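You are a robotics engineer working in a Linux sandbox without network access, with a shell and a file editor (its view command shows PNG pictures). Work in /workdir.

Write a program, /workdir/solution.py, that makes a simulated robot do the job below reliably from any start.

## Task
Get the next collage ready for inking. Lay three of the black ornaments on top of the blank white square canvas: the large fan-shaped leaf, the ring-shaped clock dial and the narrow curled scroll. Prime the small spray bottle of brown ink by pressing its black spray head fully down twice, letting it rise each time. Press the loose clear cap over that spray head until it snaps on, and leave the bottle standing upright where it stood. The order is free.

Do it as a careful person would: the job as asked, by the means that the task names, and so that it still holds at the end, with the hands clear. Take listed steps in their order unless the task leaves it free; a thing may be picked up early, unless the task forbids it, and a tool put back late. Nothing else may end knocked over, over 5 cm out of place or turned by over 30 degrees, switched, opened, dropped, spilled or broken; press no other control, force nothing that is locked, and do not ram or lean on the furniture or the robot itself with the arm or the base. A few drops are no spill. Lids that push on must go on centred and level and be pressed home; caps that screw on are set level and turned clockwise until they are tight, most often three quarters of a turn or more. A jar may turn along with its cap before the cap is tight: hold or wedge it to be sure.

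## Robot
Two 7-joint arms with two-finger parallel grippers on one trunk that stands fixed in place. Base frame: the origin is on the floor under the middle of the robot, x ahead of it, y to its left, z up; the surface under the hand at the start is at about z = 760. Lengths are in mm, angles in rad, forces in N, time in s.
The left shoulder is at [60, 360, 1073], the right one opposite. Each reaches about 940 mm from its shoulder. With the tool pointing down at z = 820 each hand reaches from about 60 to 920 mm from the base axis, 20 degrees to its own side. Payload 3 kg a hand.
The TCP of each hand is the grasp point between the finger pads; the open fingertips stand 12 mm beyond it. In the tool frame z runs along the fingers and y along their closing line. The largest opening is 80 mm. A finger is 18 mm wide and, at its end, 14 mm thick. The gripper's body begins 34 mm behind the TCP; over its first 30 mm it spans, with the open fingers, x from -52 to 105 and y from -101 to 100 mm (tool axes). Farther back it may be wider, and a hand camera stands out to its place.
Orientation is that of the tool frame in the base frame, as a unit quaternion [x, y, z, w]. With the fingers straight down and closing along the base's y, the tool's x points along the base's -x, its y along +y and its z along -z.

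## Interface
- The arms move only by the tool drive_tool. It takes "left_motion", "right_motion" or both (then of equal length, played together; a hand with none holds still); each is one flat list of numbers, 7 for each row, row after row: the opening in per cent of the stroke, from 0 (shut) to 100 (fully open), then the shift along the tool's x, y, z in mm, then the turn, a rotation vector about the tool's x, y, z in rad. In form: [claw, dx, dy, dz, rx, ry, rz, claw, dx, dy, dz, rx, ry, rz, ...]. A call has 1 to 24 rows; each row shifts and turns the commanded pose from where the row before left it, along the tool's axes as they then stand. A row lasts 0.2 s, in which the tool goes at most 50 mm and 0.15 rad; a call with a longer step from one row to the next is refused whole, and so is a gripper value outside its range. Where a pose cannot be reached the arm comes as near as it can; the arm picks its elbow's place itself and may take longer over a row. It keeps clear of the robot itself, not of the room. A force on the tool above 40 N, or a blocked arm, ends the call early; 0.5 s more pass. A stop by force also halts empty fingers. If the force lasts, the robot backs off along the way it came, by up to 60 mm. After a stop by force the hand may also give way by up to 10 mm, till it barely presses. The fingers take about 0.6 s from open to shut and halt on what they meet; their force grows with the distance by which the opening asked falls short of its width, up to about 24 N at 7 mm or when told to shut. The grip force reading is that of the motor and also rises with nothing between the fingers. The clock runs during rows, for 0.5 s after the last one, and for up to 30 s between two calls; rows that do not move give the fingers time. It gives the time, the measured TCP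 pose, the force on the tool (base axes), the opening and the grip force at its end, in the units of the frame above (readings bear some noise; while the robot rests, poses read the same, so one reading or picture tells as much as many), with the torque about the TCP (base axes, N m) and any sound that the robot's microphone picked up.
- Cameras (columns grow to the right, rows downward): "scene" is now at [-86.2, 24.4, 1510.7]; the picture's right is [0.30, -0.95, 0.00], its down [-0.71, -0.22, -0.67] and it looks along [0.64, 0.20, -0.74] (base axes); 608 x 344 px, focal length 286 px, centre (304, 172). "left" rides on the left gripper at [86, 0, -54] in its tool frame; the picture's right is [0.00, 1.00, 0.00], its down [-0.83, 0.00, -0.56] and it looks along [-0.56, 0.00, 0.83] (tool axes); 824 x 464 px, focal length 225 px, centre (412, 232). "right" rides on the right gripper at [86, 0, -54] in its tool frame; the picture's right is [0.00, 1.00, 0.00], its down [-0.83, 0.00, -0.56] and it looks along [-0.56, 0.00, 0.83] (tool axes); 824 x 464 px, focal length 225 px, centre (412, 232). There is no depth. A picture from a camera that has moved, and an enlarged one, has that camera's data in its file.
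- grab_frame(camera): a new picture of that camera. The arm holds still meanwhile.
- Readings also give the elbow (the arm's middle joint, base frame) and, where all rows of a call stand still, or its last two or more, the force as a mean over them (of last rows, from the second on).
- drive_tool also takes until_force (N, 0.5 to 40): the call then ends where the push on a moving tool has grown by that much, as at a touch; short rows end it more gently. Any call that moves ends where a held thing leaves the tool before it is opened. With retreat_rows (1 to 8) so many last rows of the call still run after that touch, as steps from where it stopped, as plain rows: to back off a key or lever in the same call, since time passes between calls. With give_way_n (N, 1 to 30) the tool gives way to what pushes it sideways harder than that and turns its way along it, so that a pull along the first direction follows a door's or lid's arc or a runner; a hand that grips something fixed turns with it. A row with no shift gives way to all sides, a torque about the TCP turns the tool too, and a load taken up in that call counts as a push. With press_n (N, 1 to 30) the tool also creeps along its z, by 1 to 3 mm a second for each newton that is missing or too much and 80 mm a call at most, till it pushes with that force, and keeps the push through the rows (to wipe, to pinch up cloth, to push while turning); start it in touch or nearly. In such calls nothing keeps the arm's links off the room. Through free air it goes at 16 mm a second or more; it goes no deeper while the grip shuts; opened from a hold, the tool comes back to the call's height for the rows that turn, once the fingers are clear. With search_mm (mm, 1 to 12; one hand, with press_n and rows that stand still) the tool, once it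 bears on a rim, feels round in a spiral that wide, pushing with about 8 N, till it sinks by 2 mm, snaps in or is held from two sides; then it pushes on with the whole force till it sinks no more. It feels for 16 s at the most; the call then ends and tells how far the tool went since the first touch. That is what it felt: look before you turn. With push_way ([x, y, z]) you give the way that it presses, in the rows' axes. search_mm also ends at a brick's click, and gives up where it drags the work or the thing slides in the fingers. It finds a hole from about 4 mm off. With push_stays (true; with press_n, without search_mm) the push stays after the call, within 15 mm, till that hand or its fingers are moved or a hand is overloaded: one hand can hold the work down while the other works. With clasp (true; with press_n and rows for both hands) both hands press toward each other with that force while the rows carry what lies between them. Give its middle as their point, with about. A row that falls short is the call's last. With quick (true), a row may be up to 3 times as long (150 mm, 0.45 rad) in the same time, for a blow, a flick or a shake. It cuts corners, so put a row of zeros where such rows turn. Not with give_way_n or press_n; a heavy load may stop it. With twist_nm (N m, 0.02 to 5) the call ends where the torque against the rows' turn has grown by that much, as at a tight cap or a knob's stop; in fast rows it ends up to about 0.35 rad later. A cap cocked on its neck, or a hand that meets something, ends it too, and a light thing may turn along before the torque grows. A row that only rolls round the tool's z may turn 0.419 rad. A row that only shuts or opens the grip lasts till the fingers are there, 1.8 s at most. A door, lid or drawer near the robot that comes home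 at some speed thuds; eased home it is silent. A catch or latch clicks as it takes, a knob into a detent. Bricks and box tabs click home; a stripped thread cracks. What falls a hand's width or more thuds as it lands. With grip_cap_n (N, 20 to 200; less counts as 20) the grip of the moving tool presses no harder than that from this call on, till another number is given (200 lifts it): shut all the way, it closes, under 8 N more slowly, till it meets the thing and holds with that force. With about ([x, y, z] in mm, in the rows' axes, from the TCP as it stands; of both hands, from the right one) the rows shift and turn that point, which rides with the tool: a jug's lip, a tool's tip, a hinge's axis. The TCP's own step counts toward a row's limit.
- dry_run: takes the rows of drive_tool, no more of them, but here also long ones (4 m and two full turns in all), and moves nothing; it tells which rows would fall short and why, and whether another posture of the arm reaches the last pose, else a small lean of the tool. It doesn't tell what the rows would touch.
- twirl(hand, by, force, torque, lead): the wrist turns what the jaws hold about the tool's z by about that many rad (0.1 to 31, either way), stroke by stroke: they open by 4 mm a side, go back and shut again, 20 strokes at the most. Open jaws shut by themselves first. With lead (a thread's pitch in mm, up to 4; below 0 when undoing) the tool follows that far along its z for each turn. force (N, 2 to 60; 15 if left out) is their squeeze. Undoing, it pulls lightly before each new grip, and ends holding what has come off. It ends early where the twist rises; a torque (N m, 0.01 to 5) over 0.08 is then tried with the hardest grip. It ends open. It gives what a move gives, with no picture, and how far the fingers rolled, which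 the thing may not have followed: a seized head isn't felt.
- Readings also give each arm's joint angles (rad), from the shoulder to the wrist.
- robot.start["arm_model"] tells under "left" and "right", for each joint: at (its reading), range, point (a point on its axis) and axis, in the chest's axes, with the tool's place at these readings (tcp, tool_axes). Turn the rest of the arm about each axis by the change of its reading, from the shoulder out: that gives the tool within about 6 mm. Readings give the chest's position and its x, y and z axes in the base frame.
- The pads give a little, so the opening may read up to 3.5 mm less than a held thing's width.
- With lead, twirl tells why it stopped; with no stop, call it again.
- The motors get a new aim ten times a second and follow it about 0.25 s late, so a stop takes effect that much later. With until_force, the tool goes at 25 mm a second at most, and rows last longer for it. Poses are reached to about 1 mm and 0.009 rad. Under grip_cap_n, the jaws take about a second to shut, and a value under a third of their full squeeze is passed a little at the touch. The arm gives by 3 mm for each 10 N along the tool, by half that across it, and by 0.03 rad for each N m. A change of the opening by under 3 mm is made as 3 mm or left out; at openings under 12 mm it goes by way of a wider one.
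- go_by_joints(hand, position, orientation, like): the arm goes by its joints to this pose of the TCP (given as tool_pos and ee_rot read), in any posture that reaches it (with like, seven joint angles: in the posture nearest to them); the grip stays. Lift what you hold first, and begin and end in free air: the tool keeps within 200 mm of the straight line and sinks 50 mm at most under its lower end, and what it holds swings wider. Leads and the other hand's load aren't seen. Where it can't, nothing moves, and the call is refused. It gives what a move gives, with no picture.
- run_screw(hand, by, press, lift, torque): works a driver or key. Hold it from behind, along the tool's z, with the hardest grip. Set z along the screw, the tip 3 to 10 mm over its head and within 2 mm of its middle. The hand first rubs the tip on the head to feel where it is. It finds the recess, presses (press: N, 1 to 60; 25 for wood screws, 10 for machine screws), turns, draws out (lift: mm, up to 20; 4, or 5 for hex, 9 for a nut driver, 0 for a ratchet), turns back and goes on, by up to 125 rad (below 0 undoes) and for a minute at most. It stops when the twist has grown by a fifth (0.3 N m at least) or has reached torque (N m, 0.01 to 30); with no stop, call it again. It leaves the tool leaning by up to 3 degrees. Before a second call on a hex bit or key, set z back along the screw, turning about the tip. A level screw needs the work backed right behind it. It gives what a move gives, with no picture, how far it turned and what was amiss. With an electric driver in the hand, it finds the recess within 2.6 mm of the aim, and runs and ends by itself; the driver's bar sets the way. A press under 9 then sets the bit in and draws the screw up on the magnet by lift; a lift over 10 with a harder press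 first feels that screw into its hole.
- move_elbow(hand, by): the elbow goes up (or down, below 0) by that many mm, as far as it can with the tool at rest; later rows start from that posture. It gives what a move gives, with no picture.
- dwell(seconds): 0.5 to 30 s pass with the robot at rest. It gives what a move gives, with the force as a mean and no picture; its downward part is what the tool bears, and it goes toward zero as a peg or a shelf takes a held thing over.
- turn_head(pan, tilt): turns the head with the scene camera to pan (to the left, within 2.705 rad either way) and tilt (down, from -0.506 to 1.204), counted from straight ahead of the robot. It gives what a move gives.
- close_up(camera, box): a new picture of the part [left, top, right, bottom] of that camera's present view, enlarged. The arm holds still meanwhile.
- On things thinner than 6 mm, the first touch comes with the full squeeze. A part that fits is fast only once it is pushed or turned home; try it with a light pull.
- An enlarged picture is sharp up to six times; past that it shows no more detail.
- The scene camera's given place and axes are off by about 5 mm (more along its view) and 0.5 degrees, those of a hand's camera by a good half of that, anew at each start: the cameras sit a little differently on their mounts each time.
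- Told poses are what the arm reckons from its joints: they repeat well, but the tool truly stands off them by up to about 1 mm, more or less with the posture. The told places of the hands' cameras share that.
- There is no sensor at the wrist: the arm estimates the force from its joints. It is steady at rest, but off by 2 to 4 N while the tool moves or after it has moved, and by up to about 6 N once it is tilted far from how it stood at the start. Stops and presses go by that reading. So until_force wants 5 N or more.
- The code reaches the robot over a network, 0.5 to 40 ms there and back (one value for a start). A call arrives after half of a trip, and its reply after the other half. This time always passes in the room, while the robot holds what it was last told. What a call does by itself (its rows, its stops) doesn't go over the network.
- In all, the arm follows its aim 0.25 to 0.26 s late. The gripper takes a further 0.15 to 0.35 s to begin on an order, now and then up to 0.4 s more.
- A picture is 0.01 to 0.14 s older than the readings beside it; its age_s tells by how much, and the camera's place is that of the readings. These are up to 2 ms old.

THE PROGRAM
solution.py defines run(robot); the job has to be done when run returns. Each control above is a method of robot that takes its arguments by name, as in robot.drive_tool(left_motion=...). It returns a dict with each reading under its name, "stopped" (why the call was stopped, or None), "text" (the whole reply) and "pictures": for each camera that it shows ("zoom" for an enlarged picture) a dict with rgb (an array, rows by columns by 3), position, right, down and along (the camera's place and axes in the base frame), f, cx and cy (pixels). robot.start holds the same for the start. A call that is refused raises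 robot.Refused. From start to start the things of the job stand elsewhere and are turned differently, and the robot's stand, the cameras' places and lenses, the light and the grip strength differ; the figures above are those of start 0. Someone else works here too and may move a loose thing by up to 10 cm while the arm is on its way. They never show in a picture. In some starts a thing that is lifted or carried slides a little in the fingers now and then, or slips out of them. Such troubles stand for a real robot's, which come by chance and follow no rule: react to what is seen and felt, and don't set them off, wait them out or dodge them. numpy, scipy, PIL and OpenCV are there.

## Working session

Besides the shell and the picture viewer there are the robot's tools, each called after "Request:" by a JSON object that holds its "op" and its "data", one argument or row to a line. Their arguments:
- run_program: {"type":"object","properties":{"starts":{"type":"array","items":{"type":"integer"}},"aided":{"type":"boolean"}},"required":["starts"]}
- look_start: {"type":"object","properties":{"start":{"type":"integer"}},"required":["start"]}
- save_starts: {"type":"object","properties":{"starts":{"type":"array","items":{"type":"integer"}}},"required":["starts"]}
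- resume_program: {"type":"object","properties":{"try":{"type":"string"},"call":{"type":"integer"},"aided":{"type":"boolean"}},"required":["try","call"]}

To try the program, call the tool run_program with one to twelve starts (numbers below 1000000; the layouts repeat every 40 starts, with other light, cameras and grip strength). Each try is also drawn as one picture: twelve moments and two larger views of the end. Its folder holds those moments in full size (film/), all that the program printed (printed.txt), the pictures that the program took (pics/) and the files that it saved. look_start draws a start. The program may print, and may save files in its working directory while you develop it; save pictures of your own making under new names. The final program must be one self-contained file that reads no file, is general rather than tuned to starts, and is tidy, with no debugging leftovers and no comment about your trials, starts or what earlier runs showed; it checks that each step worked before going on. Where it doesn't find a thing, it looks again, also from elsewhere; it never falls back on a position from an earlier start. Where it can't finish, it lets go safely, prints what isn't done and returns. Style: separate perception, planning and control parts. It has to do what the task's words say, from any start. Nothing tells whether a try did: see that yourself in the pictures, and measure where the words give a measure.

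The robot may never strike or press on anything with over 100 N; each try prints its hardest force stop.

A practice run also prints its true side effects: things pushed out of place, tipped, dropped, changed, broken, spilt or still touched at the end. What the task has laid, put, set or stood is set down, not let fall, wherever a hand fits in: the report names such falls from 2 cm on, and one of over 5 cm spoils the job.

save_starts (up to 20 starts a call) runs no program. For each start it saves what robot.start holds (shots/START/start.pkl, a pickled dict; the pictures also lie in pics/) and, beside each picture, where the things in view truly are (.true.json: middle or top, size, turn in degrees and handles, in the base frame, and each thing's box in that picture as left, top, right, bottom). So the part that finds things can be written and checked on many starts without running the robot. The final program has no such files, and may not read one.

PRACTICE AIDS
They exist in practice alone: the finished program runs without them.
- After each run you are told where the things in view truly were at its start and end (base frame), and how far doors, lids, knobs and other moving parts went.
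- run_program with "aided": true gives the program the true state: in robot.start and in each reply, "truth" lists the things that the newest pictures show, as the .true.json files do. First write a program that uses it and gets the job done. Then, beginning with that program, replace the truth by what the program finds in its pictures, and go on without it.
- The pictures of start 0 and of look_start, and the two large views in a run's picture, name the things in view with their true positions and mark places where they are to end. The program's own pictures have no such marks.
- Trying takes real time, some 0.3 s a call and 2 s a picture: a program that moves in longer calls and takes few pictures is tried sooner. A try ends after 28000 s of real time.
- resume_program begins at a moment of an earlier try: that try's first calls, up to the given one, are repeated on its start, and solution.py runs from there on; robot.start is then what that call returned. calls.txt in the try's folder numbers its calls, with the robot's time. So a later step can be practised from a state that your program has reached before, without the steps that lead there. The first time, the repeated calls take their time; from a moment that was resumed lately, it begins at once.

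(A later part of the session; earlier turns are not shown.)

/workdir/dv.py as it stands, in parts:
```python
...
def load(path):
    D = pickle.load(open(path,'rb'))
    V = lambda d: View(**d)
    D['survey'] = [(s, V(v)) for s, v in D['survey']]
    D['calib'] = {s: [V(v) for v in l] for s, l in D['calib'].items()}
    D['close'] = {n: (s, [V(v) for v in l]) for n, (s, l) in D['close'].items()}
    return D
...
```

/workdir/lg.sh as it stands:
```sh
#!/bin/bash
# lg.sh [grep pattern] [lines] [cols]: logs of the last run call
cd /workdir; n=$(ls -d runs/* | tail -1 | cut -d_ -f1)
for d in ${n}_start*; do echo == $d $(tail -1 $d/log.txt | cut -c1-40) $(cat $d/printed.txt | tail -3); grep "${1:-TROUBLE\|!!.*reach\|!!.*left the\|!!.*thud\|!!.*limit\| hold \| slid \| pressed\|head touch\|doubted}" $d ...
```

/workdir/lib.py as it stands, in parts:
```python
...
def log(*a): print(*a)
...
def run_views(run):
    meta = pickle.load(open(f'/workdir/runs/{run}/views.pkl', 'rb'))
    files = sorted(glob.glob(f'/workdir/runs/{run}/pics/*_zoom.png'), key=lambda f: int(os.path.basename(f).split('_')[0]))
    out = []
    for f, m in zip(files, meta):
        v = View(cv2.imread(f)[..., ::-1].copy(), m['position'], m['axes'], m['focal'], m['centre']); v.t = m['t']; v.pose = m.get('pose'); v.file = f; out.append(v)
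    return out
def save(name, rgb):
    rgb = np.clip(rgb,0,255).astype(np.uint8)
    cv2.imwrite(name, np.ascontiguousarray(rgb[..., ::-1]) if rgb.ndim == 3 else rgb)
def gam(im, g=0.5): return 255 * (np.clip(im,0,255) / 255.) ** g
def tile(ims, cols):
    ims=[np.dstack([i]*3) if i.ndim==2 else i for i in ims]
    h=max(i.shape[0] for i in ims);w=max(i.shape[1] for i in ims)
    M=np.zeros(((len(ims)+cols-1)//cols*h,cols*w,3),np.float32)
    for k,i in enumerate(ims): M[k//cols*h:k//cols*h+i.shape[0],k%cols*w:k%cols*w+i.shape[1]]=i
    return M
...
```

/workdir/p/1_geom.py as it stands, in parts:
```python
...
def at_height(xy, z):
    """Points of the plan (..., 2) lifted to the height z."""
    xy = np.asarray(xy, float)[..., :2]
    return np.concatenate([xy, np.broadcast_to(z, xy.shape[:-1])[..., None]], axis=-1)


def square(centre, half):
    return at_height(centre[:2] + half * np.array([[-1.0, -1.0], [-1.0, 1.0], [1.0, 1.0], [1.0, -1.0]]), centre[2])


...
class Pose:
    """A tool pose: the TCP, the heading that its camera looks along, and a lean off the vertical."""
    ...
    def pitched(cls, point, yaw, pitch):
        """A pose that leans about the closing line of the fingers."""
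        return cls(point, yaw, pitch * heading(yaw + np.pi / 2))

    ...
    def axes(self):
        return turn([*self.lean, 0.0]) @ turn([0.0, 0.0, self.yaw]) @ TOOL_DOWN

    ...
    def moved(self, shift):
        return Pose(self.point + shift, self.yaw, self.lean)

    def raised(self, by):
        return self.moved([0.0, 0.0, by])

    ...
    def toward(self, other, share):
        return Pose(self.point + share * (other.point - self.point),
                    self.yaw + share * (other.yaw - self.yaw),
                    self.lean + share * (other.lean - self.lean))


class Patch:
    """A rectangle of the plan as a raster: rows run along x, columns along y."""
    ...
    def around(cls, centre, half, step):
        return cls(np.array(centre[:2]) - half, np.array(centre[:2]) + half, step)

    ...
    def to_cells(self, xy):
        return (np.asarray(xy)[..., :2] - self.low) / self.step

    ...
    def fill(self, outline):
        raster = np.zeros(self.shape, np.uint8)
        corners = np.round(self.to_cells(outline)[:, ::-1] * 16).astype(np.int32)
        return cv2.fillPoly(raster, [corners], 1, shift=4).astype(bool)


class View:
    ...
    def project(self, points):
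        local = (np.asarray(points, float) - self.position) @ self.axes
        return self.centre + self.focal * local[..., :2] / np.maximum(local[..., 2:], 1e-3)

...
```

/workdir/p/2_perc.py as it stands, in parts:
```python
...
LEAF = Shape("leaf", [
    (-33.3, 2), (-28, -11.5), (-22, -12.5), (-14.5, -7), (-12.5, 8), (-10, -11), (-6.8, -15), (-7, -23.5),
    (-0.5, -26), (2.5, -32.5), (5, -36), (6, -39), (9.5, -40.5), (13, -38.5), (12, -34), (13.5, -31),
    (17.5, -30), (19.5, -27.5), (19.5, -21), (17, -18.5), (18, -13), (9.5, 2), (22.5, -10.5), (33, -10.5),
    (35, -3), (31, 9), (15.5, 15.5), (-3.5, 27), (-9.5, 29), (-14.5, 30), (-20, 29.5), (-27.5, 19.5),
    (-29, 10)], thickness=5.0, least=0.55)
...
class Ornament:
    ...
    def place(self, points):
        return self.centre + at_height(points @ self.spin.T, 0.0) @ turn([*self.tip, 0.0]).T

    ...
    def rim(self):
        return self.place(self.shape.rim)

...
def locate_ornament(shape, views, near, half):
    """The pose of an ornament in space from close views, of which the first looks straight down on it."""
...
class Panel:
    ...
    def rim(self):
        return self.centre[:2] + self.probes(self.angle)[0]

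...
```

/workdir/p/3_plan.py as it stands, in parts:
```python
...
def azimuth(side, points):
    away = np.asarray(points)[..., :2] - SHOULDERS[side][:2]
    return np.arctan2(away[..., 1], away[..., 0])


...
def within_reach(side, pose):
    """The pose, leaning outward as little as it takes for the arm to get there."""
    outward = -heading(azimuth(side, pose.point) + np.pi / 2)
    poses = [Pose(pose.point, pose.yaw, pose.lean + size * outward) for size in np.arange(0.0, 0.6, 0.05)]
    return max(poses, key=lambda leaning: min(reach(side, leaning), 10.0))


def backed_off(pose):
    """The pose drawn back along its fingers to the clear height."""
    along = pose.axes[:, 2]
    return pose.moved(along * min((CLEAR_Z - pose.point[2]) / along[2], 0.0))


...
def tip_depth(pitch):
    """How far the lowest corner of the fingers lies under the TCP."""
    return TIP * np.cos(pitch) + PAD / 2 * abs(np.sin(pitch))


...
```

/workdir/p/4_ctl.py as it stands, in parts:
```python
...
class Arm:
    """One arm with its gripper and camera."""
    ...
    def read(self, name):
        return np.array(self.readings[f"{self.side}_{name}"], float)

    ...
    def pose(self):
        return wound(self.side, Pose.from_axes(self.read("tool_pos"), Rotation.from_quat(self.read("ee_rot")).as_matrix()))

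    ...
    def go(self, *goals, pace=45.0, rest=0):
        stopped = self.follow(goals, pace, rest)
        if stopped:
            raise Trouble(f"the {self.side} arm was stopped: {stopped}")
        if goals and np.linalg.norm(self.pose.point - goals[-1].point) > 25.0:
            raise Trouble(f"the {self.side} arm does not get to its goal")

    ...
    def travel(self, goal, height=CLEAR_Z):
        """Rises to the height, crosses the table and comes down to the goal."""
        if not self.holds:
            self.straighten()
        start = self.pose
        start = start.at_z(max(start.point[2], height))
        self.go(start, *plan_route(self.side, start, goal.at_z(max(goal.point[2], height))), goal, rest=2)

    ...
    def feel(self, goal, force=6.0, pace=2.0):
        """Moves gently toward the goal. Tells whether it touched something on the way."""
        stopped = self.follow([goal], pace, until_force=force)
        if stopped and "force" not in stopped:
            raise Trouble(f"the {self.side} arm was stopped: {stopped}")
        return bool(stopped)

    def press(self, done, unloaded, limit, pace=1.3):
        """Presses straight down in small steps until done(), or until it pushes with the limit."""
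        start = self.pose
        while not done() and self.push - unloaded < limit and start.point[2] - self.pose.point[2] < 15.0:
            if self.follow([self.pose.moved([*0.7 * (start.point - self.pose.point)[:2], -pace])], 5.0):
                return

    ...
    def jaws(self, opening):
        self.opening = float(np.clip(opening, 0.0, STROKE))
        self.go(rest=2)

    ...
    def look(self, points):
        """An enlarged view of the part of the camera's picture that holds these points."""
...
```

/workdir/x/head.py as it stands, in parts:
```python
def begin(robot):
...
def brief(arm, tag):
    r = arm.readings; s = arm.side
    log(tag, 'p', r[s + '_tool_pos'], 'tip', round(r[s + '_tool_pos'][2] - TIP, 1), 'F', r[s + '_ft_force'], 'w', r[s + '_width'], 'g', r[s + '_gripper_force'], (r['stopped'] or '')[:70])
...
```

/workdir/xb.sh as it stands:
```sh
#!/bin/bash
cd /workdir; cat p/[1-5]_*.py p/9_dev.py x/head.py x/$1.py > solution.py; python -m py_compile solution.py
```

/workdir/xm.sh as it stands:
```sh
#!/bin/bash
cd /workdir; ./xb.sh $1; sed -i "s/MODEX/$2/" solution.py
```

```bash
cd /workdir; ./lg.sh "TROUBLE\|!!.*reach\|!!.*left the\|!!.*thud\|!!.*limit\| hold \| slid \|doubted\| sheet " 20 170; echo; cut -c1-170 runs/042_start50/log.txt | grep -v "stroke\|covered\|search" | awk '$1>250 && $1<400'
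```

```text
== runs/042_start11 489 end 1.30
277 sheet ((684 -20.50 761) 1.50 0.72)
294    !! left (779.20 50.30 775.60) stopped in row 2 (left hand): the held thing left the tool; the commanded pose is now the measured one ()
294 hold 366 ((608.62 -114.77 775.41) (0.12 -0.27) (71.77 69.20))
316 slid (851.30 120.50 799.70) (-0.05 -0.19) (-0.93 0.19 7.82) (-0.13 0.03) 0.25 None
== runs/042_start131 473 end 0.85
262 sheet ((683.50 -21 761) 1.50 0.71)
278 hold 397 ((608.12 -115.27 775.41) (0.12 -0.27) (66.92 66.98))
298 slid (846.30 123.50 798.10) (-0.04 -0.14) (-0.98 0.64 5.65) (-0.04 0.11) 0.23 None
== runs/042_start132 463 end 0.71
257 sheet ((685 131 761) 1.50 0.69)
277 hold 348 ((609.44 37.04 775.41) (0.18 -0.24) (69.71 71))
300 slid (845.10 278 800.10) (0 -0.01) (0.60 -0.11 7.78) (0.02 -0.06) 0.41 None
359 canvas doubted
== runs/042_start171 524 end 2.44
293 sheet ((683.50 -21 761) 1.50 0.81)
306    !! left (778.70 52.10 774.90) stopped in row 2 (left hand): the held thing left the tool; the commanded pose is now the measured one ()
306 hold 347 ((608.12 -115.27 775.41) (0.12 -0.27) (70.53 69.13))
328 slid (849.80 122.40 799.70) (-0.06 -0.20) (-1.70 1.72 8.45) (-0.05 -0.10) 0.17 None
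463 canvas doubted
== runs/042_start172 434 end 0.90
244 sheet ((682.50 130.50 761) 1.50 0.76)
262 hold 347 ((606.94 36.54 775.41) (0.18 -0.24) (71.63 70.10))
263    !! right (199.50 -678.80 1103.20) stopped in row 1 (left hand): the held thing left the tool; the commanded pose is now the measured one ()
284 slid (848.50 272.40 799.20) (0.01 -0) (-2.08 0.06 6.57) (-0.02 0.28) 0.15 None
== runs/042_start50 430 end 1.16
249    !! left (611.40 88.40 779.20) stopped in row 1 (left hand): the held thing left the tool; the commanded pose is now the measured one ()
299 canvas doubted
301    !! left (370.50 252.70 1005.60) stopped in row 5 (left hand): the held thing left the tool; the commanded pose is now the measured one (heard: thud)
301 TROUBLE lay the left arm was stopped: stopped in row 5 (left hand): the held thing left the tool; the commanded pose is now the measured one
== runs/042_start91 586 end 2.03
262 sheet ((685 -20.50 761) 1.50 0.74)
278 hold 372 ((609.62 -114.78 775.41) (0.12 -0.27) (67.33 67.51))
287    !! right (580.20 -127.60 879.30) stopped in row 2 (left hand): the held thing left the tool; the commanded pose is now the measured one ()
297 TROUBLE lay the right arm was stopped: stopped in row 2 (left hand): the held thing left the tool; the commanded pose is now the measured one
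321 sheet ((687 -15.50 761) 178.50 0.79)
335    !! left (782.80 54.30 776.70) stopped in row 1 (left hand): the held thing left the tool; the commanded pose is now the measured one ()
341 TROUBLE lay the fingers do not close on the dial
365 sheet ((689 -12.50 761) 178.50 0.77)
381 hold 367 ((607.61 -100.74 775.41) (0.13 -0.27) (72.59 63.70))
402 slid (859.70 121.90 800.60) (-0.08 -0.24) (-2.12 -1.12 7.50) (-0.17 -0.11) 0.31 None
== runs/042_start92 477 end 0.81
252 sheet ((683 131 761) 1.50 0.73)
272 hold 354 ((607.44 37.04 775.41) (0.18 -0.24) (71.05 70.29))
294 slid (846.70 273.30 797.90) (0 -0.01) (0.85 1.03 3.89) (0.08 -0.05) 0.12 None
310    !! left (380.40 184.50 810.10) stopped in row 3 (left hand): the held thing left the tool; the commanded pose is now the measured one ()
310 TROUBLE lay the left arm was stopped: stopped in row 3 (left hand): the held thing left the tool; the commanded pose is now the measured one

253    [truth] clock dial ornament (612 87 763) -> (414 279 867) 0
253   shows 0.80
253   blank 2645.75 0.00
259 down (-0.14 -0.52 2.90) 0.30 56.00
265    [truth] clock dial ornament (414 279 867) -> (415 279 778) 0
265 canvas ((369 258.50 777) 70 0.82) (true (369 258 768) -109 0)
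268 glance dial ((414.47 279.33 778.56) 0.82)
272 ornament dial ((414.29 279.25 777.54) (-0.63 -0.37) 0.81) (true (415 279 778) -104 0)
272   lies 0.54 0.01 10.75 197.48
272   lies -14.58 0.03 -314.10 26.53
277 glance leaf ((680.14 77.63 762.42) 0.76)
281 ornament leaf ((680.13 77.70 762.62) (0.50 0.48) 0.76) (true (682 72 764) -90 0)
281   lies -14.38 0.01 -313.80 26.56
281 pick leaf left (680.94 77.99 772.41) 5.06 0.00 62.68 117.69
286 again (0.29 0.42 0) 0.78 0.76
290 touch (0.67 -0.92) 762.00 0.30
291   pinch 64.28 63.50 1.00 762.30 -2.30
292   pinch 61.08 62.90 16.20 762.40 -0.20
293   pinch 57.88 62.90 16.90 762.40 -0.20
294   pinch 54.68 62.60 30.90 762.50 -0.30
296 lifted 62.60 31.10
296 place (386.93 220.05 789.30) 5.06 (0 0) 77.63 264.17
299    [truth] acanthus leaf ornament (682 72 764) -> (385 219 868) 0
299   shows 0.64
299   blank 2885.50 160.00
299 canvas doubted
301    !! left (370.50 252.70 1005.60) stopped in row 5 (left hand): the held thing left the tool; the commanded pose is now the measured one (heard: thud)
301 TROUBLE lay the left arm was stopped: stopped in row 5 (left hand): the held thing left the tool; the commanded pose is now the measured one
304    [truth] acanthus leaf ornament (385 219 868) -> (317 275 779) 0
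304 canvas ((368 258.50 777) 70 0.76) (true (369 258 768) -109 0)
307 glance leaf ((320.46 271.56 763) 0.44)
311 ornament leaf ((320.93 272.06 777.71) (-0.90 1.47) 0.74) (true (317 275 779) 128 0)
313 glance dial ((414.35 279.33 778.58) 0.81)
318 ornament dial ((414.37 279.35 777.61) (-0.40 0.27) 0.81) (true (415 279 778) -104 0)
320 glance leaf ((321.15 271.86 777.71) 0.82)
325 ornament leaf ((321.09 271.79 777.83) (1.03 -0.07) 0.82) (true (317 275 779) 128 0)
325 pick leaf left (321.16 270.74 788.05) -0.56 0.05 62.68 11.55
329 again (-0.21 0.16 0) 0.86 0.82
332 touch (-0.15 -0.70) 777.67 0.50
334   pinch 64.28 64.70 0.00 778.00 0.30
335   pinch 61.08 62.60 17.40 778.00 0.40
336   pinch 57.88 62.60 17.30 778.00 0.40
337   pinch 54.68 62.60 31.40 778.00 0.30
338 lifted 62.60 31.60
338 place (325.44 229.29 789.73) 5.24 (0.04 0.03) 29.49 279.11
341    [truth] acanthus leaf ornament (317 275 779) -> (324 235 869) 0
341   shows 0.73
341   blank 2078.50 0.00
345 down (0.26 -0.69 2.77) 0.60 62.60
352    [truth] acanthus leaf ornament (324 235 869) -> (325 234 779) 0
352 canvas ((369 258.50 777) 70 0.83) (true (369 258 768) -109 0)
355 glance leaf ((325.96 230.04 779) 0.85)
359 ornament leaf ((326.26 230.07 777.66) (0.15 0.40) 0.86) (true (325 234 779) 100 0)
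361 glance dial ((414.43 279.53 778.77) 0.81)
365 ornament dial ((414.30 279.39 777.62) (-0.61 -0.12) 0.80) (true (415 279 778) -104 0)
365   lies 0.66 0.01 10.49 41.42
365   lies -14.69 0.07 -355.14 209.99
370 glance scroll ((700.09 -7 762.31) 0.84)
374 ornament scroll ((700.22 -6.93 762.81) (-1.68 2.25) 0.84) (true (700 -8 763) -90 0)
374   lies -14.19 0.05 -355.02 209.92
374 pick scroll left (699.52 -8.84 773.20) 5.93 0.00 24.39 62.15
382 again (-0.42 -0.08 0) 0.82 0.84
386 touch (1.01 -0.28) 762.10 2.60
388   pinch 25.99 24.90 1.90 762.00 1.80
389   pinch 22.79 24.10 18.70 762.10 1.80
390   pinch 19.59 24.10 19.10 762.10 1.80
392 lifted 24.10 18.60
392 place (358.25 316.68 789.30) 5.93 (0 0) 23.38 312.55
396    [truth] scroll ornament (700 -8 763) -> (359 317 868) 0
396   shows 0.62
396   blank 1231.50 0.00
```

```bash
cd /workdir; cut -c1-170 runs/042_start131/log.txt | grep -v "stroke\|search" | awk '$1>245 && $1<400'
```

```text
249   covered 1.02
249 glance dial ((778.15 55.99 769.83) 0.65)
253   covered 1.02
253 ornament dial ((778.77 56.42 769.25) (-1.69 10.66) 0.65) (true (779 57 769) -80 12)
253   lies -7.75 0.19 -451.86 42.10
253 pick dial left (778.77 56.42 780.05) 6.20 0.00 57.58 21.44
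262 sheet ((683.50 -21 761) 1.50 0.71)
271   covered 1.01
271 again (0.25 -0.14 0.31) 0.64 0.65
275 touch (0.69 0.32) 761.80 1.60
277   pinch 59.18 59.20 0.10 761.80 0.80
278   pinch 55.98 56.40 19.30 761.90 0.90
278 hold 397 ((608.12 -115.27 775.41) (0.12 -0.27) (66.92 66.98))
298    [truth] acanthus leaf ornament (681 22 764) -> (702 46 764) 0
298    [truth] clock dial ornament (779 57 769) -> (847 124 793) 5
298    [truth] scroll ornament (700 -58 763) -> (731 -48 763) 0
298   covered 0.12
298 slid (846.30 123.50 798.10) (-0.04 -0.14) (-0.98 0.64 5.65) (-0.04 0.11) 0.23 None
308 lifted 56.40 19.10
308 place (326.54 178.93 789.30) 6.11 (0 0) 44.22 232.39
312    [truth] clock dial ornament (847 124 793) -> (325 179 872) 16
312   shows 0.71
312   blank 2600.00 0.00
316 down (0.76 0.27 3.60) 0.60 56.40
322    [truth] clock dial ornament (325 179 872) -> (326 180 778) 0
322 canvas ((294.50 218.50 777) 84 0.83) (true (295 219 768) -96 0)
324   covered 0.25
324 glance dial ((325.74 179.45 778.46) 0.78)
329   covered 0.25
329 ornament dial ((325.78 179.39 778.03) (0.02 -0.15) 0.78) (true (326 180 778) -90 0)
329   lies 1.03 0.00 10.58 197.48
329   lies -14.80 0.03 -363.15 27.62
335 glance leaf ((702.13 52.13 762.20) 0.87)
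339 ornament leaf ((702.02 51.97 761.96) (1.09 -2.21) 0.86) (true (703 48 764) -96 0)
339   lies -15.04 0.04 -382.58 55.11
339 pick leaf left (702.85 52.18 771.80) 4.96 0.00 62.68 87.19
345 again (-0.03 -0.26 0) 0.83 0.86
349 touch (0.68 -0.22) 761.90 0.40
351   pinch 64.28 64.30 0.00 761.90 0.50
352   pinch 61.08 62.60 18.60 761.90 0.60
353   pinch 57.88 62.60 23.10 761.90 0.50
354 lifted 62.60 22.80
354 place (339.72 246.93 789.30) 3.84 (0 0) 23.71 295.72
358    [truth] acanthus leaf ornament (703 48 764) -> (335 245 868) 0
358   shows 0.60
358   blank 2895.50 0.00
363 down (-0.32 0.57 2.80) -0.90 61.90
370    [truth] acanthus leaf ornament (335 245 868) -> (337 248 779) 0
370 canvas ((294.50 218.50 777) 84 0.86) (true (295 219 768) -96 0)
374 glance leaf ((341.80 250.02 779) 0.90)
378 ornament leaf ((341.89 249.96 778.38) (0.71 0.41) 0.91) (true (337 248 779) -167 0)
381   covered 0.29
381 glance dial ((325.38 179.50 778.35) 0.80)
385   covered 0.30
385 ornament dial ((325.68 179.37 777.80) (-0.52 -0.60) 0.79) (true (326 180 778) -90 0)
385   lies 1.38 0.01 6.53 9.38
385   lies -15.42 0.05 -385.93 209.88
398 glance scroll ((730.52 -46.63 761.58) 0.82)
```

```bash
cd /workdir; for f in runs/0[34]*_start*/log.txt; do awk -v r=$(basename $(dirname $f)) '/ pick /{p=$3} / lifted /{l=$1; g=$3" "$4} /TROUBLE.*left the tool|TROUBLE.*not in the fingers/{print r, p, "lifted",l,g,"|", substr(prev,1,60), (prev ~ /thud/ ? "THUD" : "")} {if ($0 ~ /!!/) prev=$0}' $f; done; echo; for f in runs/0[34]*_start*/log.txt; do grep -H -B2 "doubted" $f | grep "shows\|blank" | tr '\n' ' ' | sed 's/runs\///; s/\/log.txt//g' | cut -c1-200; echo; done | grep -v '^$'; echo; grep -c " lifted " runs/0[34]*_start*/log.txt | awk -F: '{s+=$2} END{print s, "lifts"}'
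```

```text
030_start52 dial lifted 324 55.70 20.60 | 327    !! left (446.30 115.40 831.60) stopped in row 12 (lef 
038_start11 dial lifted   | 265    !! right (201.10 -679 1101.80) stopped in row 1 (left 
038_start45 dial lifted 279 56.70 19.80 | 287    !! left (335.90 36.50 792) stopped in row 6 (left han 
040_start54 leaf lifted 290 62.70 19.40 | 299    !! left (446.70 249.70 935.90) stopped in row 7 (left THUD
040_start58 dial lifted 257 56.30 22.50 | 259    !! left (459.30 114 854.10) stopped in row 5 (left ha 
040_start58 dial lifted 294 56.50 22.70 | 296    !! left (347 176.20 880) stopped in row 8 (left hand) 
042_start50 leaf lifted 296 62.60 31.10 | 301    !! left (370.50 252.70 1005.60) stopped in row 5 (lef THUD
042_start91 dial lifted   | 287    !! right (580.20 -127.60 879.30) stopped in row 2 (le 
042_start92 dial lifted 304 55.60 16.20 | 310    !! left (380.40 184.50 810.10) stopped in row 3 (left 

034_start11-336   shows 0.62 runs/034_start11-336   blank 3053.50 13.50 (91.66 154.64 170.28) 
034_start13-352   shows 0.69 runs/034_start13-352   blank 1238.00 109.25 (22.14 27.46 147.09) 
034_start41-295   shows 0.60 runs/034_start41-295   blank 3046.00 169.25 (17.72 39.77 133.09) 
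034_start42-306   shows 0.52 runs/034_start42-306   blank 3059.25 442.50 (9.30 13.89 123.48) 
034_start44-326   shows 0.51 runs/034_start44-326   blank 3071.25 128.75 (22.56 137.97 172.80) 
034_start56-402   shows 0.68 runs/034_start56-402   blank 3053.00 39.25 (16.85 108.77 146.39) 
040_start54-294   shows 0.53 runs/040_start54-294   blank 2970.25 87.00 
040_start91-326   shows 0.73 runs/040_start91-326   blank 2633.75 47.75 
042_start132-359   shows 0.46 runs/042_start132-359   blank 2875.50 78.75 
042_start171-463   shows 0.41 runs/042_start171-463   blank 1128.50 32.25 
042_start50-299   shows 0.64 runs/042_start50-299   blank 2885.50 160.00 

163 lifts
```

```bash
cd /workdir; cat > t9.py <<'E'
from lib import *
ims=[]
for run,ts in (('042_start50',(299,286)),('042_start132',(359,)),('042_start171',(463,)),('040_start54',(None,)),('042_start131',(298,))):
    V = run_views(run)
    for t in ts:
        if t is None: t=int([l for l in open(f'runs/{run}/log.txt') if 'doubted' in l][0].split()[0])
        v = min(V,key=lambda v:abs(v.t-t)); ims.append(gam(v.rgb.astype(float),0.8))
save('v/a.png', tile(ims,2))
E
python t9.py
```

```text
(no output)
```

View /workdir/v/a.png

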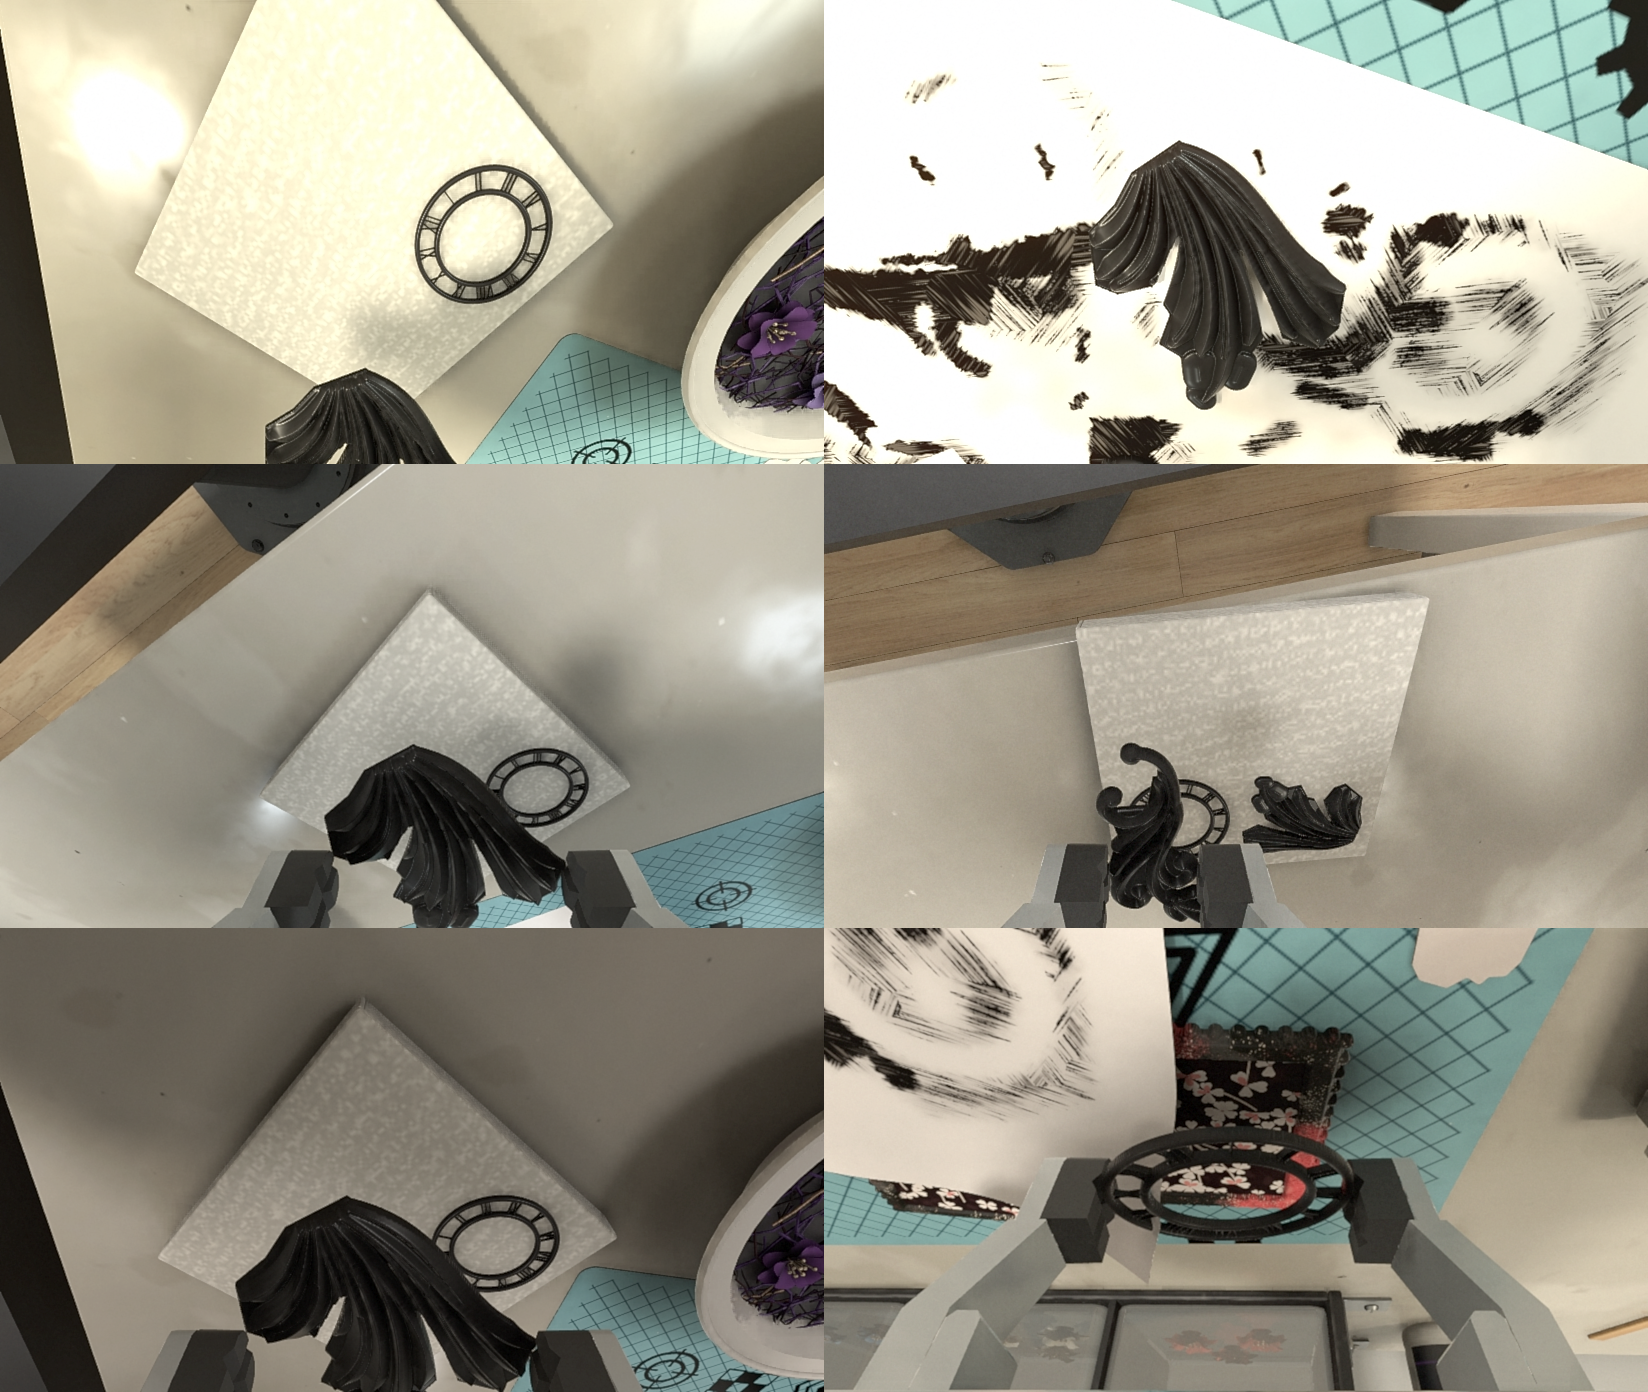

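```bash
cd /workdir; cat > t9.py <<'E'
import lib,re
from lib import *
lib.log=lambda *a:None
ims=[]
for run in ('042_start50','042_start132','040_start54'):
    V = run_views(run); at=lambda t:min(V,key=lambda v:abs(v.t-t))
    L=open(f'runs/{run}/log.txt').read().split('\n'); k=[i for i,l in enumerate(L) if 'doubted' in l][0]
    last=lambda w:[l for l in L[:k] if w in l][-1]
    nums=lambda l:[float(x) for x in re.findall(r'-?\d+\.?\d*',l)]
    lo=last('ornament leaf'); n=nums(lo); print(lo); print(last(' pick ')); print(last(' place ')); print(last('again')); print(last('touch')); print(last('[truth] acan'))
    i=V.index(at(n[0])); leaf=locate_ornament(LEAF,V[i-2:i+1],np.array(n[1:4]),50.0)
    n=nums(last(' pick ')); pose=Pose.pitched(n[1:4],n[4],n[5]); rim=at_height(leaf.rim-pose.point,-tip_depth(n[5]))@pose.axes
    n=nums(last(' place ')); place=Pose(n[1:4],n[4],n[5:7])
    v=at(int(L[k].split()[0])); held=v.pose[1]+rim@v.pose[2].T
    im=gam(v.rgb.astype(float),0.7)
    for pts,col in ((held,(255,0,0)),(place.place(rim),(0,0,255))):
        for p in v.project(pts).astype(int):
            if 0<p[0]<824 and 0<p[1]<464: im[max(p[1]-1,0):p[1]+1,max(p[0]-1,0):p[0]+1]=col
    ims.append(im)
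    P=Patch.around((0,0),50,0.2); r=np.zeros(P.shape+(3,))+255; r[P.fill(rim[:,:2])]=90
    for s in (-1,1): r[P.fill(np.array([[-9,s*31.5],[9,s*31.5],[9,s*45],[-9,s*45]]))]=(0,0,255)
    c=P.to_cells(((leaf.centre-pose.point)@pose.axes)[:2]).astype(int); r[c[0]-4:c[0]+4,c[1]-4:c[1]+4]=(255,0,0)
    ims.append(r[::-1][20:484])
save('v/a.png', tile(ims,2)[:, :1350])
E
python t9.py
```

```text
281 ornament leaf ((680.13 77.70 762.62) (0.50 0.48) 0.76) (true (682 72 764) -90 0)
281 pick leaf left (680.94 77.99 772.41) 5.06 0.00 62.68 117.69
296 place (386.93 220.05 789.30) 5.06 (0 0) 77.63 264.17
286 again (0.29 0.42 0) 0.78 0.76
290 touch (0.67 -0.92) 762.00 0.30
299    [truth] acanthus leaf ornament (682 72 764) -> (385 219 868) 0
340 ornament leaf ((672.24 178.36 761.70) (-1.18 0.66) 0.91) (true (673 173 764) -87 0)
340 pick leaf left (673.02 178.70 771.48) 5.12 0.00 62.68 159.68
355 place (315.14 170.25 789.30) 5.76 (0 0) 39.96 119.31
346 again (0.25 -0.44 0) 0.85 0.91
350 touch (0.83 0.04) 763.40 -0.10
359    [truth] acanthus leaf ornament (673 173 764) -> (315 168 867) 0
278 ornament leaf ((682 127.57 761.66) (-0.15 -0.08) 0.82) (true (682 122 764) -90 0)
278 pick leaf left (682.81 127.86 771.46) 5.06 0.00 62.68 134.64
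290 place (377.27 362.11 789.30) 4.89 (0 0) 39.28 364.62
282 again (-0.04 -0.07 0) 0.83 0.82
286 touch (0.33 0.01) 762.10 0.90
294    [truth] acanthus leaf ornament (682 122 764) -> (376 363 867) 0
```

View /workdir/v/a.png

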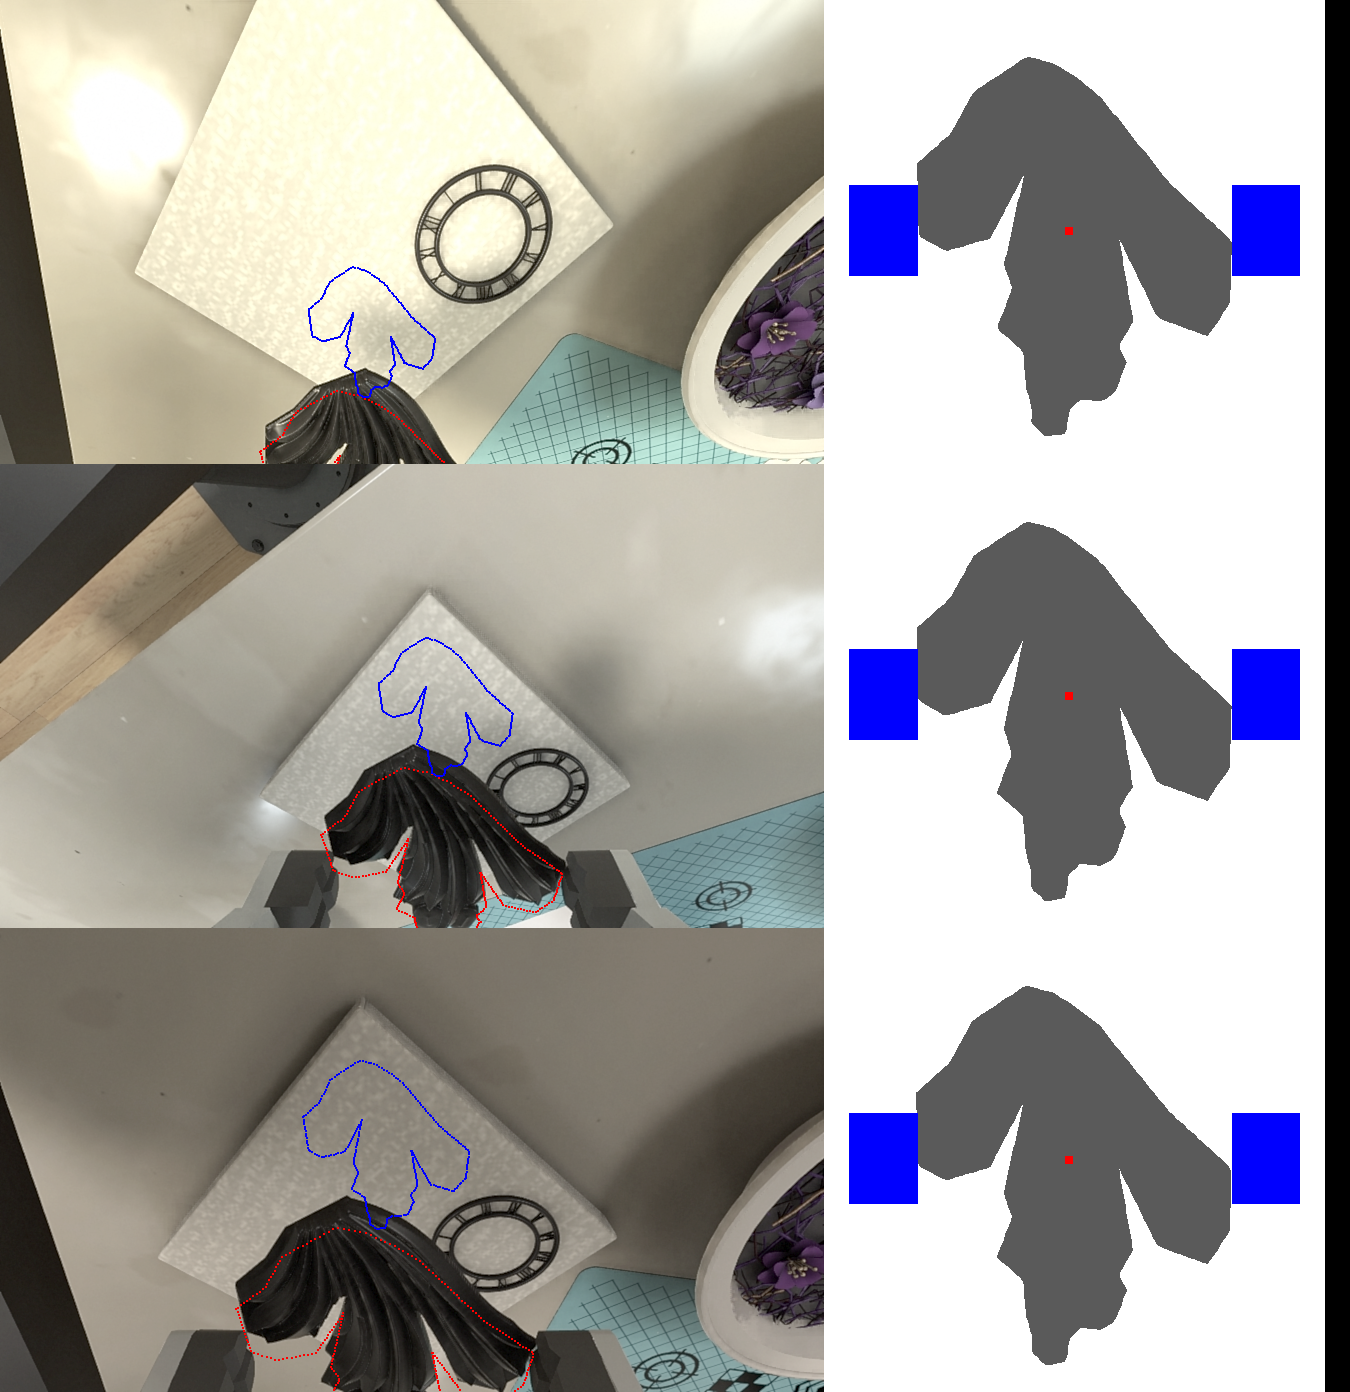

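```bash
cd /workdir; cat > t_shift.py <<'E'
import lib,re,sys
from lib import *
nums=lambda l:[float(x) for x in re.findall(r'-?\d+\.?\d*',l)]
rows=[]
for d in sorted(glob.glob(sys.argv[1] if len(sys.argv)>1 else 'runs/0[34]*_start*')):
    if not os.path.exists(d+'/views.pkl'): continue
    M=pickle.load(open(d+'/views.pkl','rb')); L=open(d+'/log.txt').read().split('\n')
    st={}
    for i,l in enumerate(L):
        w=l.split()
        if len(w)<2: continue
        if w[1]=='pick': st=dict(name=w[2],side=w[3],n=nums(l))
        elif w[1]=='again' and st: st['again']=nums(l)
        elif w[1]=='touch' and st: st['touch']=nums(l)
        elif w[1]=='lifted' and st: st['lifted']=nums(l)
        elif w[1]=='hold' and st: st={}
        elif '[truth]' in l and st.get('lifted') and st['name'] in l:
            n=nums(l); a=np.array(n[1:4]); b=np.array(n[4:7]); tilt=n[7] if len(n)>7 else 0
            p=st['n']; pose=Pose.pitched(np.array([p[1]+st['again'][1]+st['touch'][1],p[2]+st['again'][2]+st['touch'][2],st['touch'][3]+tip_depth(p[5])+0.3]),p[4],p[5])
            m=min(M,key=lambda m:abs(m['t']-n[0]))
            if b[2]>820 and m.get('pose'):
                sh=m['pose'][2].T@(b-m['pose'][1])-pose.axes.T@(a-pose.point)
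                rows.append((st['name'],os.path.basename(d),p[6],p[5],st['lifted'][1],st['lifted'][2],n[0]-st['lifted'][0],sh,tilt,st['touch'][3]))
            st={}
for r in sorted(rows,key=lambda r:(r[0],r[2],r[1].split('start')[1].zfill(3))):
    if np.linalg.norm(r[7][[0,2]])>2.2 or r[8]>6: print(r[0],r[1],'w',r[2],'pitch',r[3],'held',r[4],r[5],'N dt',r[6],'shift',r[7].round(1),'tilt',r[8],'tip',r[9])
from collections import Counter
print(Counter((r[0],r[2]) for r in rows))
for n in ('dial','leaf','scroll'): print(n,np.median([r[7] for r in rows if r[0]==n],axis=0))
E
python t_shift.py
```

```text
dial 034_start41 w 57.58 pitch 0.0 held 56.3 22.5 N dt 3.0 shift [-2.2  0.5 -0.6] tilt 0.0 tip 761.9
dial 038_start49 w 57.58 pitch 0.0 held 56.3 29.6 N dt 3.0 shift [ 5.1 -0.3 -1.1] tilt 1.0 tip 761.3
leaf 040_start92 w 47.88 pitch 0.0 held 44.7 25.4 N dt 2.0 shift [-2.2 -1.3 -0.3] tilt 5.0 tip 761.5
leaf 034_start13 w 62.68 pitch -0.1 held 62.5 29.6 N dt 7.0 shift [4.5 1.1 0.6] tilt 1.0 tip 761.76
leaf 034_start41 w 62.68 pitch 0.0 held 62.6 22.6 N dt 5.0 shift [ 4.  -1.5  1. ] tilt 0.0 tip 762.2
leaf 034_start42 w 62.68 pitch 0.0 held 62.6 19.4 N dt 5.0 shift [ 3.6 -0.1  0.4] tilt 0.0 tip 762.2
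leaf 040_start45 w 62.68 pitch 0.0 held 62.6 19.3 N dt 5.0 shift [-2.4 -0.5 -0.1] tilt 0.0 tip 761.9
leaf 038_start49 w 62.68 pitch 0.0 held 62.4 29.1 N dt 4.0 shift [-2.5 -0.5  0.2] tilt 0.0 tip 761.5
leaf 042_start50 w 62.68 pitch 0.0 held 62.6 31.1 N dt 3.0 shift [ 3.9 -1.1  0.1] tilt 0.0 tip 762.0
leaf 038_start53 w 62.68 pitch 0.0 held 62.7 19.1 N dt 7.0 shift [-0.4  0.5 -0.3] tilt 7.0 tip 762.0
leaf 040_start54 w 62.68 pitch 0.0 held 62.7 19.4 N dt 4.0 shift [5.  0.5 0.8] tilt 0.0 tip 762.1
leaf 042_start132 w 62.68 pitch 0.0 held 62.5 22.3 N dt 4.0 shift [ 3.1  0.8 -1. ] tilt 0.0 tip 763.4
scroll 038_start48 w 24.39 pitch 0.0 held 23.9 22.8 N dt 4.0 shift [-2.3 -1.8 -0.5] tilt 0.0 tip 761.9
scroll 042_start50 w 24.39 pitch 0.0 held 24.1 18.6 N dt 4.0 shift [-2.1  0.2 -0.8] tilt 0.0 tip 762.1
scroll 038_start51 w 24.39 pitch 0.0 held 23.2 20.8 N dt 5.0 shift [-1.7 -1.8 -0.1] tilt 7.0 tip 760.8
scroll 038_start53 w 24.39 pitch 0.0 held 23.6 34.1 N dt 4.0 shift [ 0.6 -0.2  0.2] tilt 7.0 tip 762.0
scroll 040_start57 w 24.39 pitch 0.0 held 23.2 25.4 N dt 4.0 shift [-2.3 -0.9 -0.1] tilt 0.0 tip 762.0
scroll 040_start91 w 24.39 pitch 0.0 held 24.0 22.9 N dt 4.0 shift [ 0.3  2.3 -0.2] tilt 7.0 tip 761.9
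scroll 042_start91 w 24.39 pitch 0.0 held 23.9 22.5 N dt 4.0 shift [-1.8 -1.1  0. ] tilt 7.0 tip 761.7
scroll 042_start131 w 24.39 pitch 0.0 held 24.1 22.8 N dt 5.0 shift [-2.  -2.6 -0.6] tilt 7.0 tip 761.9
scroll 042_start132 w 24.39 pitch 0.0 held 23.7 36.4 N dt 4.0 shift [-4.9 -1.4 -1.1] tilt 0.0 tip 763.4
scroll 034_start11 w 61.57 pitch -0.1 held 60.0 36.5 N dt 6.0 shift [-3.2 -1.7 -0.7] tilt 0.0 tip 762.76
Counter({('leaf', 62.68): 31, ('scroll', 24.39): 29, ('dial', 57.58): 21, ('scroll', 61.57): 2, ('leaf', 47.88): 2})
dial [ 0.08  0.24 -0.19]
leaf [-0.48 -0.07  0.1 ]
scroll [-1.11 -0.95 -0.5 ]
```

```bash
cd /workdir; awk '$2>276 && $2<300' runs/042_start131/calls.txt; awk '$2>290 && $2<302' runs/042_start50/calls.txt; cat > x/h2.py <<'E'
def run(robot):
    mode = MODEX
    robot = begin(robot)
    arm, helper = Arm(robot, 'left'), Arm(robot, 'right')
    arm.opening, helper.opening = 55.98, 0.0
    taken = arm.pose
    pose = Pose([608.12, -115.27, 775.41], azimuth('right', np.array([608.12, -115.27])), (0.12, -0.27))
    helper.jaws(0.0); helper.travel(backed_off(pose)); helper.go(pose.raised(12.0), pace=30.0, rest=1)
    unloaded = helper.push; brief(helper, 'free')
    helper.feel(pose.raised(-6.0)); brief(helper, 'touch')
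    helper.press(lambda: False, unloaded, limit=mode, pace=2.0); brief(helper, 'pressed')
    beyond = within_reach('left', taken.moved([66.92, 66.98, 24.0]))
    arm.go(taken.raised(8.0), pace=4.0)
    for share in (0.25, 0.5, 0.75, 1.0):
        arm.go(taken.raised(8.0).toward(beyond, share), pace=4.0)
        brief(arm, f'share {share}'); log('   helper', arm.readings['right_ft_force'], arm.readings['right_tool_pos'])
        arm.look(square(arm.pose.point - [0, 0, 20], 70)); helper.look(square(helper.pose.point - [0, 0, 12], 60))
        log('   paper', [t.get('corners') or t for n, t in STATE['truth'].items() if 'paper sheet' in n])
E
./xm.sh h2 10.0
```

```text
175 276.7 s drive_tool
176 278.3 s drive_tool
177 278.4 s dry_run
178 280.0 s drive_tool
179 285.3 s drive_tool
180 286.1 s drive_tool
181 287.8 s drive_tool
182 290.1 s drive_tool
183 290.8 s drive_tool
184 291.6 s drive_tool
185 296.9 s drive_tool
186 298.4 s drive_tool
187 298.5 s close_up
188 299.8 s drive_tool
193 290.9 s drive_tool
194 292.0 s drive_tool
195 292.9 s drive_tool
196 294.2 s drive_tool
197 295.7 s drive_tool
198 299.1 s drive_tool
199 299.1 s close_up
200 300.8 s drive_tool
201 301.9 s drive_tool
```

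Request:
{"op": "resume_program", "data": {
  "try": "042_start131",
  "call": 177,
  "aided": true
}}

```text
start 131: the program ran to its end; ended at 301 s after 23 calls; force stops 0; side effects: dial ornament is still touched; scrap paper is still touched; picture: runs/043_start131/film.png
truly, at the start (base frame, mm): acanthus leaf ornament middle [681.0, 22.0, 764.0], turned -90.0 degrees; blank canvas middle [295.0, 219.0, 768.0], turned -96.0 degrees; clock dial ornament middle [779.0, 57.0, 769.0], turned -80.0 degrees; scroll ornament middle [700.0, -58.0, 763.0], turned -90.0 degrees; brown ink mister spray head middle [420.0, -170.0, 859.0], slid to -0.0 (shut 0.0, open 5.0); brown ink mister pump collar middle [420.0, -170.0, 806.0], turned -90.0 degrees; brown ink mister middle [420.0, -170.0, 797.0], turned -90.0 degrees; paper violet middle [616.0, 228.0, 789.0], turned -90.0 degrees; brown ink mister clear overcap middle [390.0, -270.0, 775.0], turned -90.0 degrees; paper violet middle [558.0, 242.0, 789.0], turned -90.0 degrees; teal ink mister spray head middle [580.0, -480.0, 859.0], slid to -0.0 (shut 0.0, open 5.0); teal ink mister clear overcap middle [580.0, -480.0, 856.0], turned -90.0 degrees; keyhole ornament middle [650.0, -250.0, 763.0], turned -90.0 degrees; paper violet middle [593.0, 271.0, 789.0], turned -90.0 degrees; filigree diamond ornament middle [650.0, -310.0, 762.0], turned -90.0 degrees; teal ink mister pump collar middle [580.0, -480.0, 806.0], turned -90.0 degrees
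truly, at the end (base frame, mm): acanthus leaf ornament middle [670.0, 25.0, 764.0], turned -87.0 degrees; blank canvas middle [295.0, 219.0, 768.0], turned -96.0 degrees; clock dial ornament middle [848.0, 123.0, 794.0], turned -85.0 degrees; scroll ornament middle [702.0, -57.0, 763.0], turned -87.0 degrees; brown ink mister pump collar middle [418.0, -172.0, 806.0], turned -90.0 degrees; scalloped mini frame middle [868.0, 116.0, 763.0], turned -96.0 degrees; label cut-out middle [795.0, 177.0, 762.0], turned -90.0 degrees; tiny paper flower middle [761.0, 175.0, 763.0], turned -90.0 degrees; thin toadstool cut-out middle [769.0, 185.0, 761.0], turned -90.0 degrees; scalloped mini frame middle [878.0, 17.0, 763.0], turned -104.0 degrees; silicone craft mat middle [725.0, -110.0, 760.0], turned -90.0 degrees; paint-stained paper sheet middle [682.0, -21.0, 763.0], its own corners [[528.0, 74.0, 763.0], [541.0, -134.0, 768.0], [829.0, -112.0, 779.0], [824.0, 91.0, 767.0]], 100% lying open; petal cut-out middle [772.0, 217.0, 760.0], turned -90.0 degrees; tall mushroom cut-out middle [734.0, 174.0, 761.0], turned -90.0 degrees; keyhole ornament middle [650.0, -250.0, 763.0], turned -90.0 degrees; stout mushroom cut-out middle [709.0, 169.0, 761.0], turned -90.0 degrees
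truly, parts that move: brown ink mister spray head slides from 0 (shut) to 5 (open) mm: -0 at the start, -0 to 5 on the way, -0 at the end; teal ink mister spray head slides from 0 (shut) to 5 (open) mm: -0 at the start, -0 to -0 on the way, -0 at the end; water mister spray head slides from 0 (shut) to 5 (open) mm: -0 at the start, -0 to -0 on the way, -0 at the end
```

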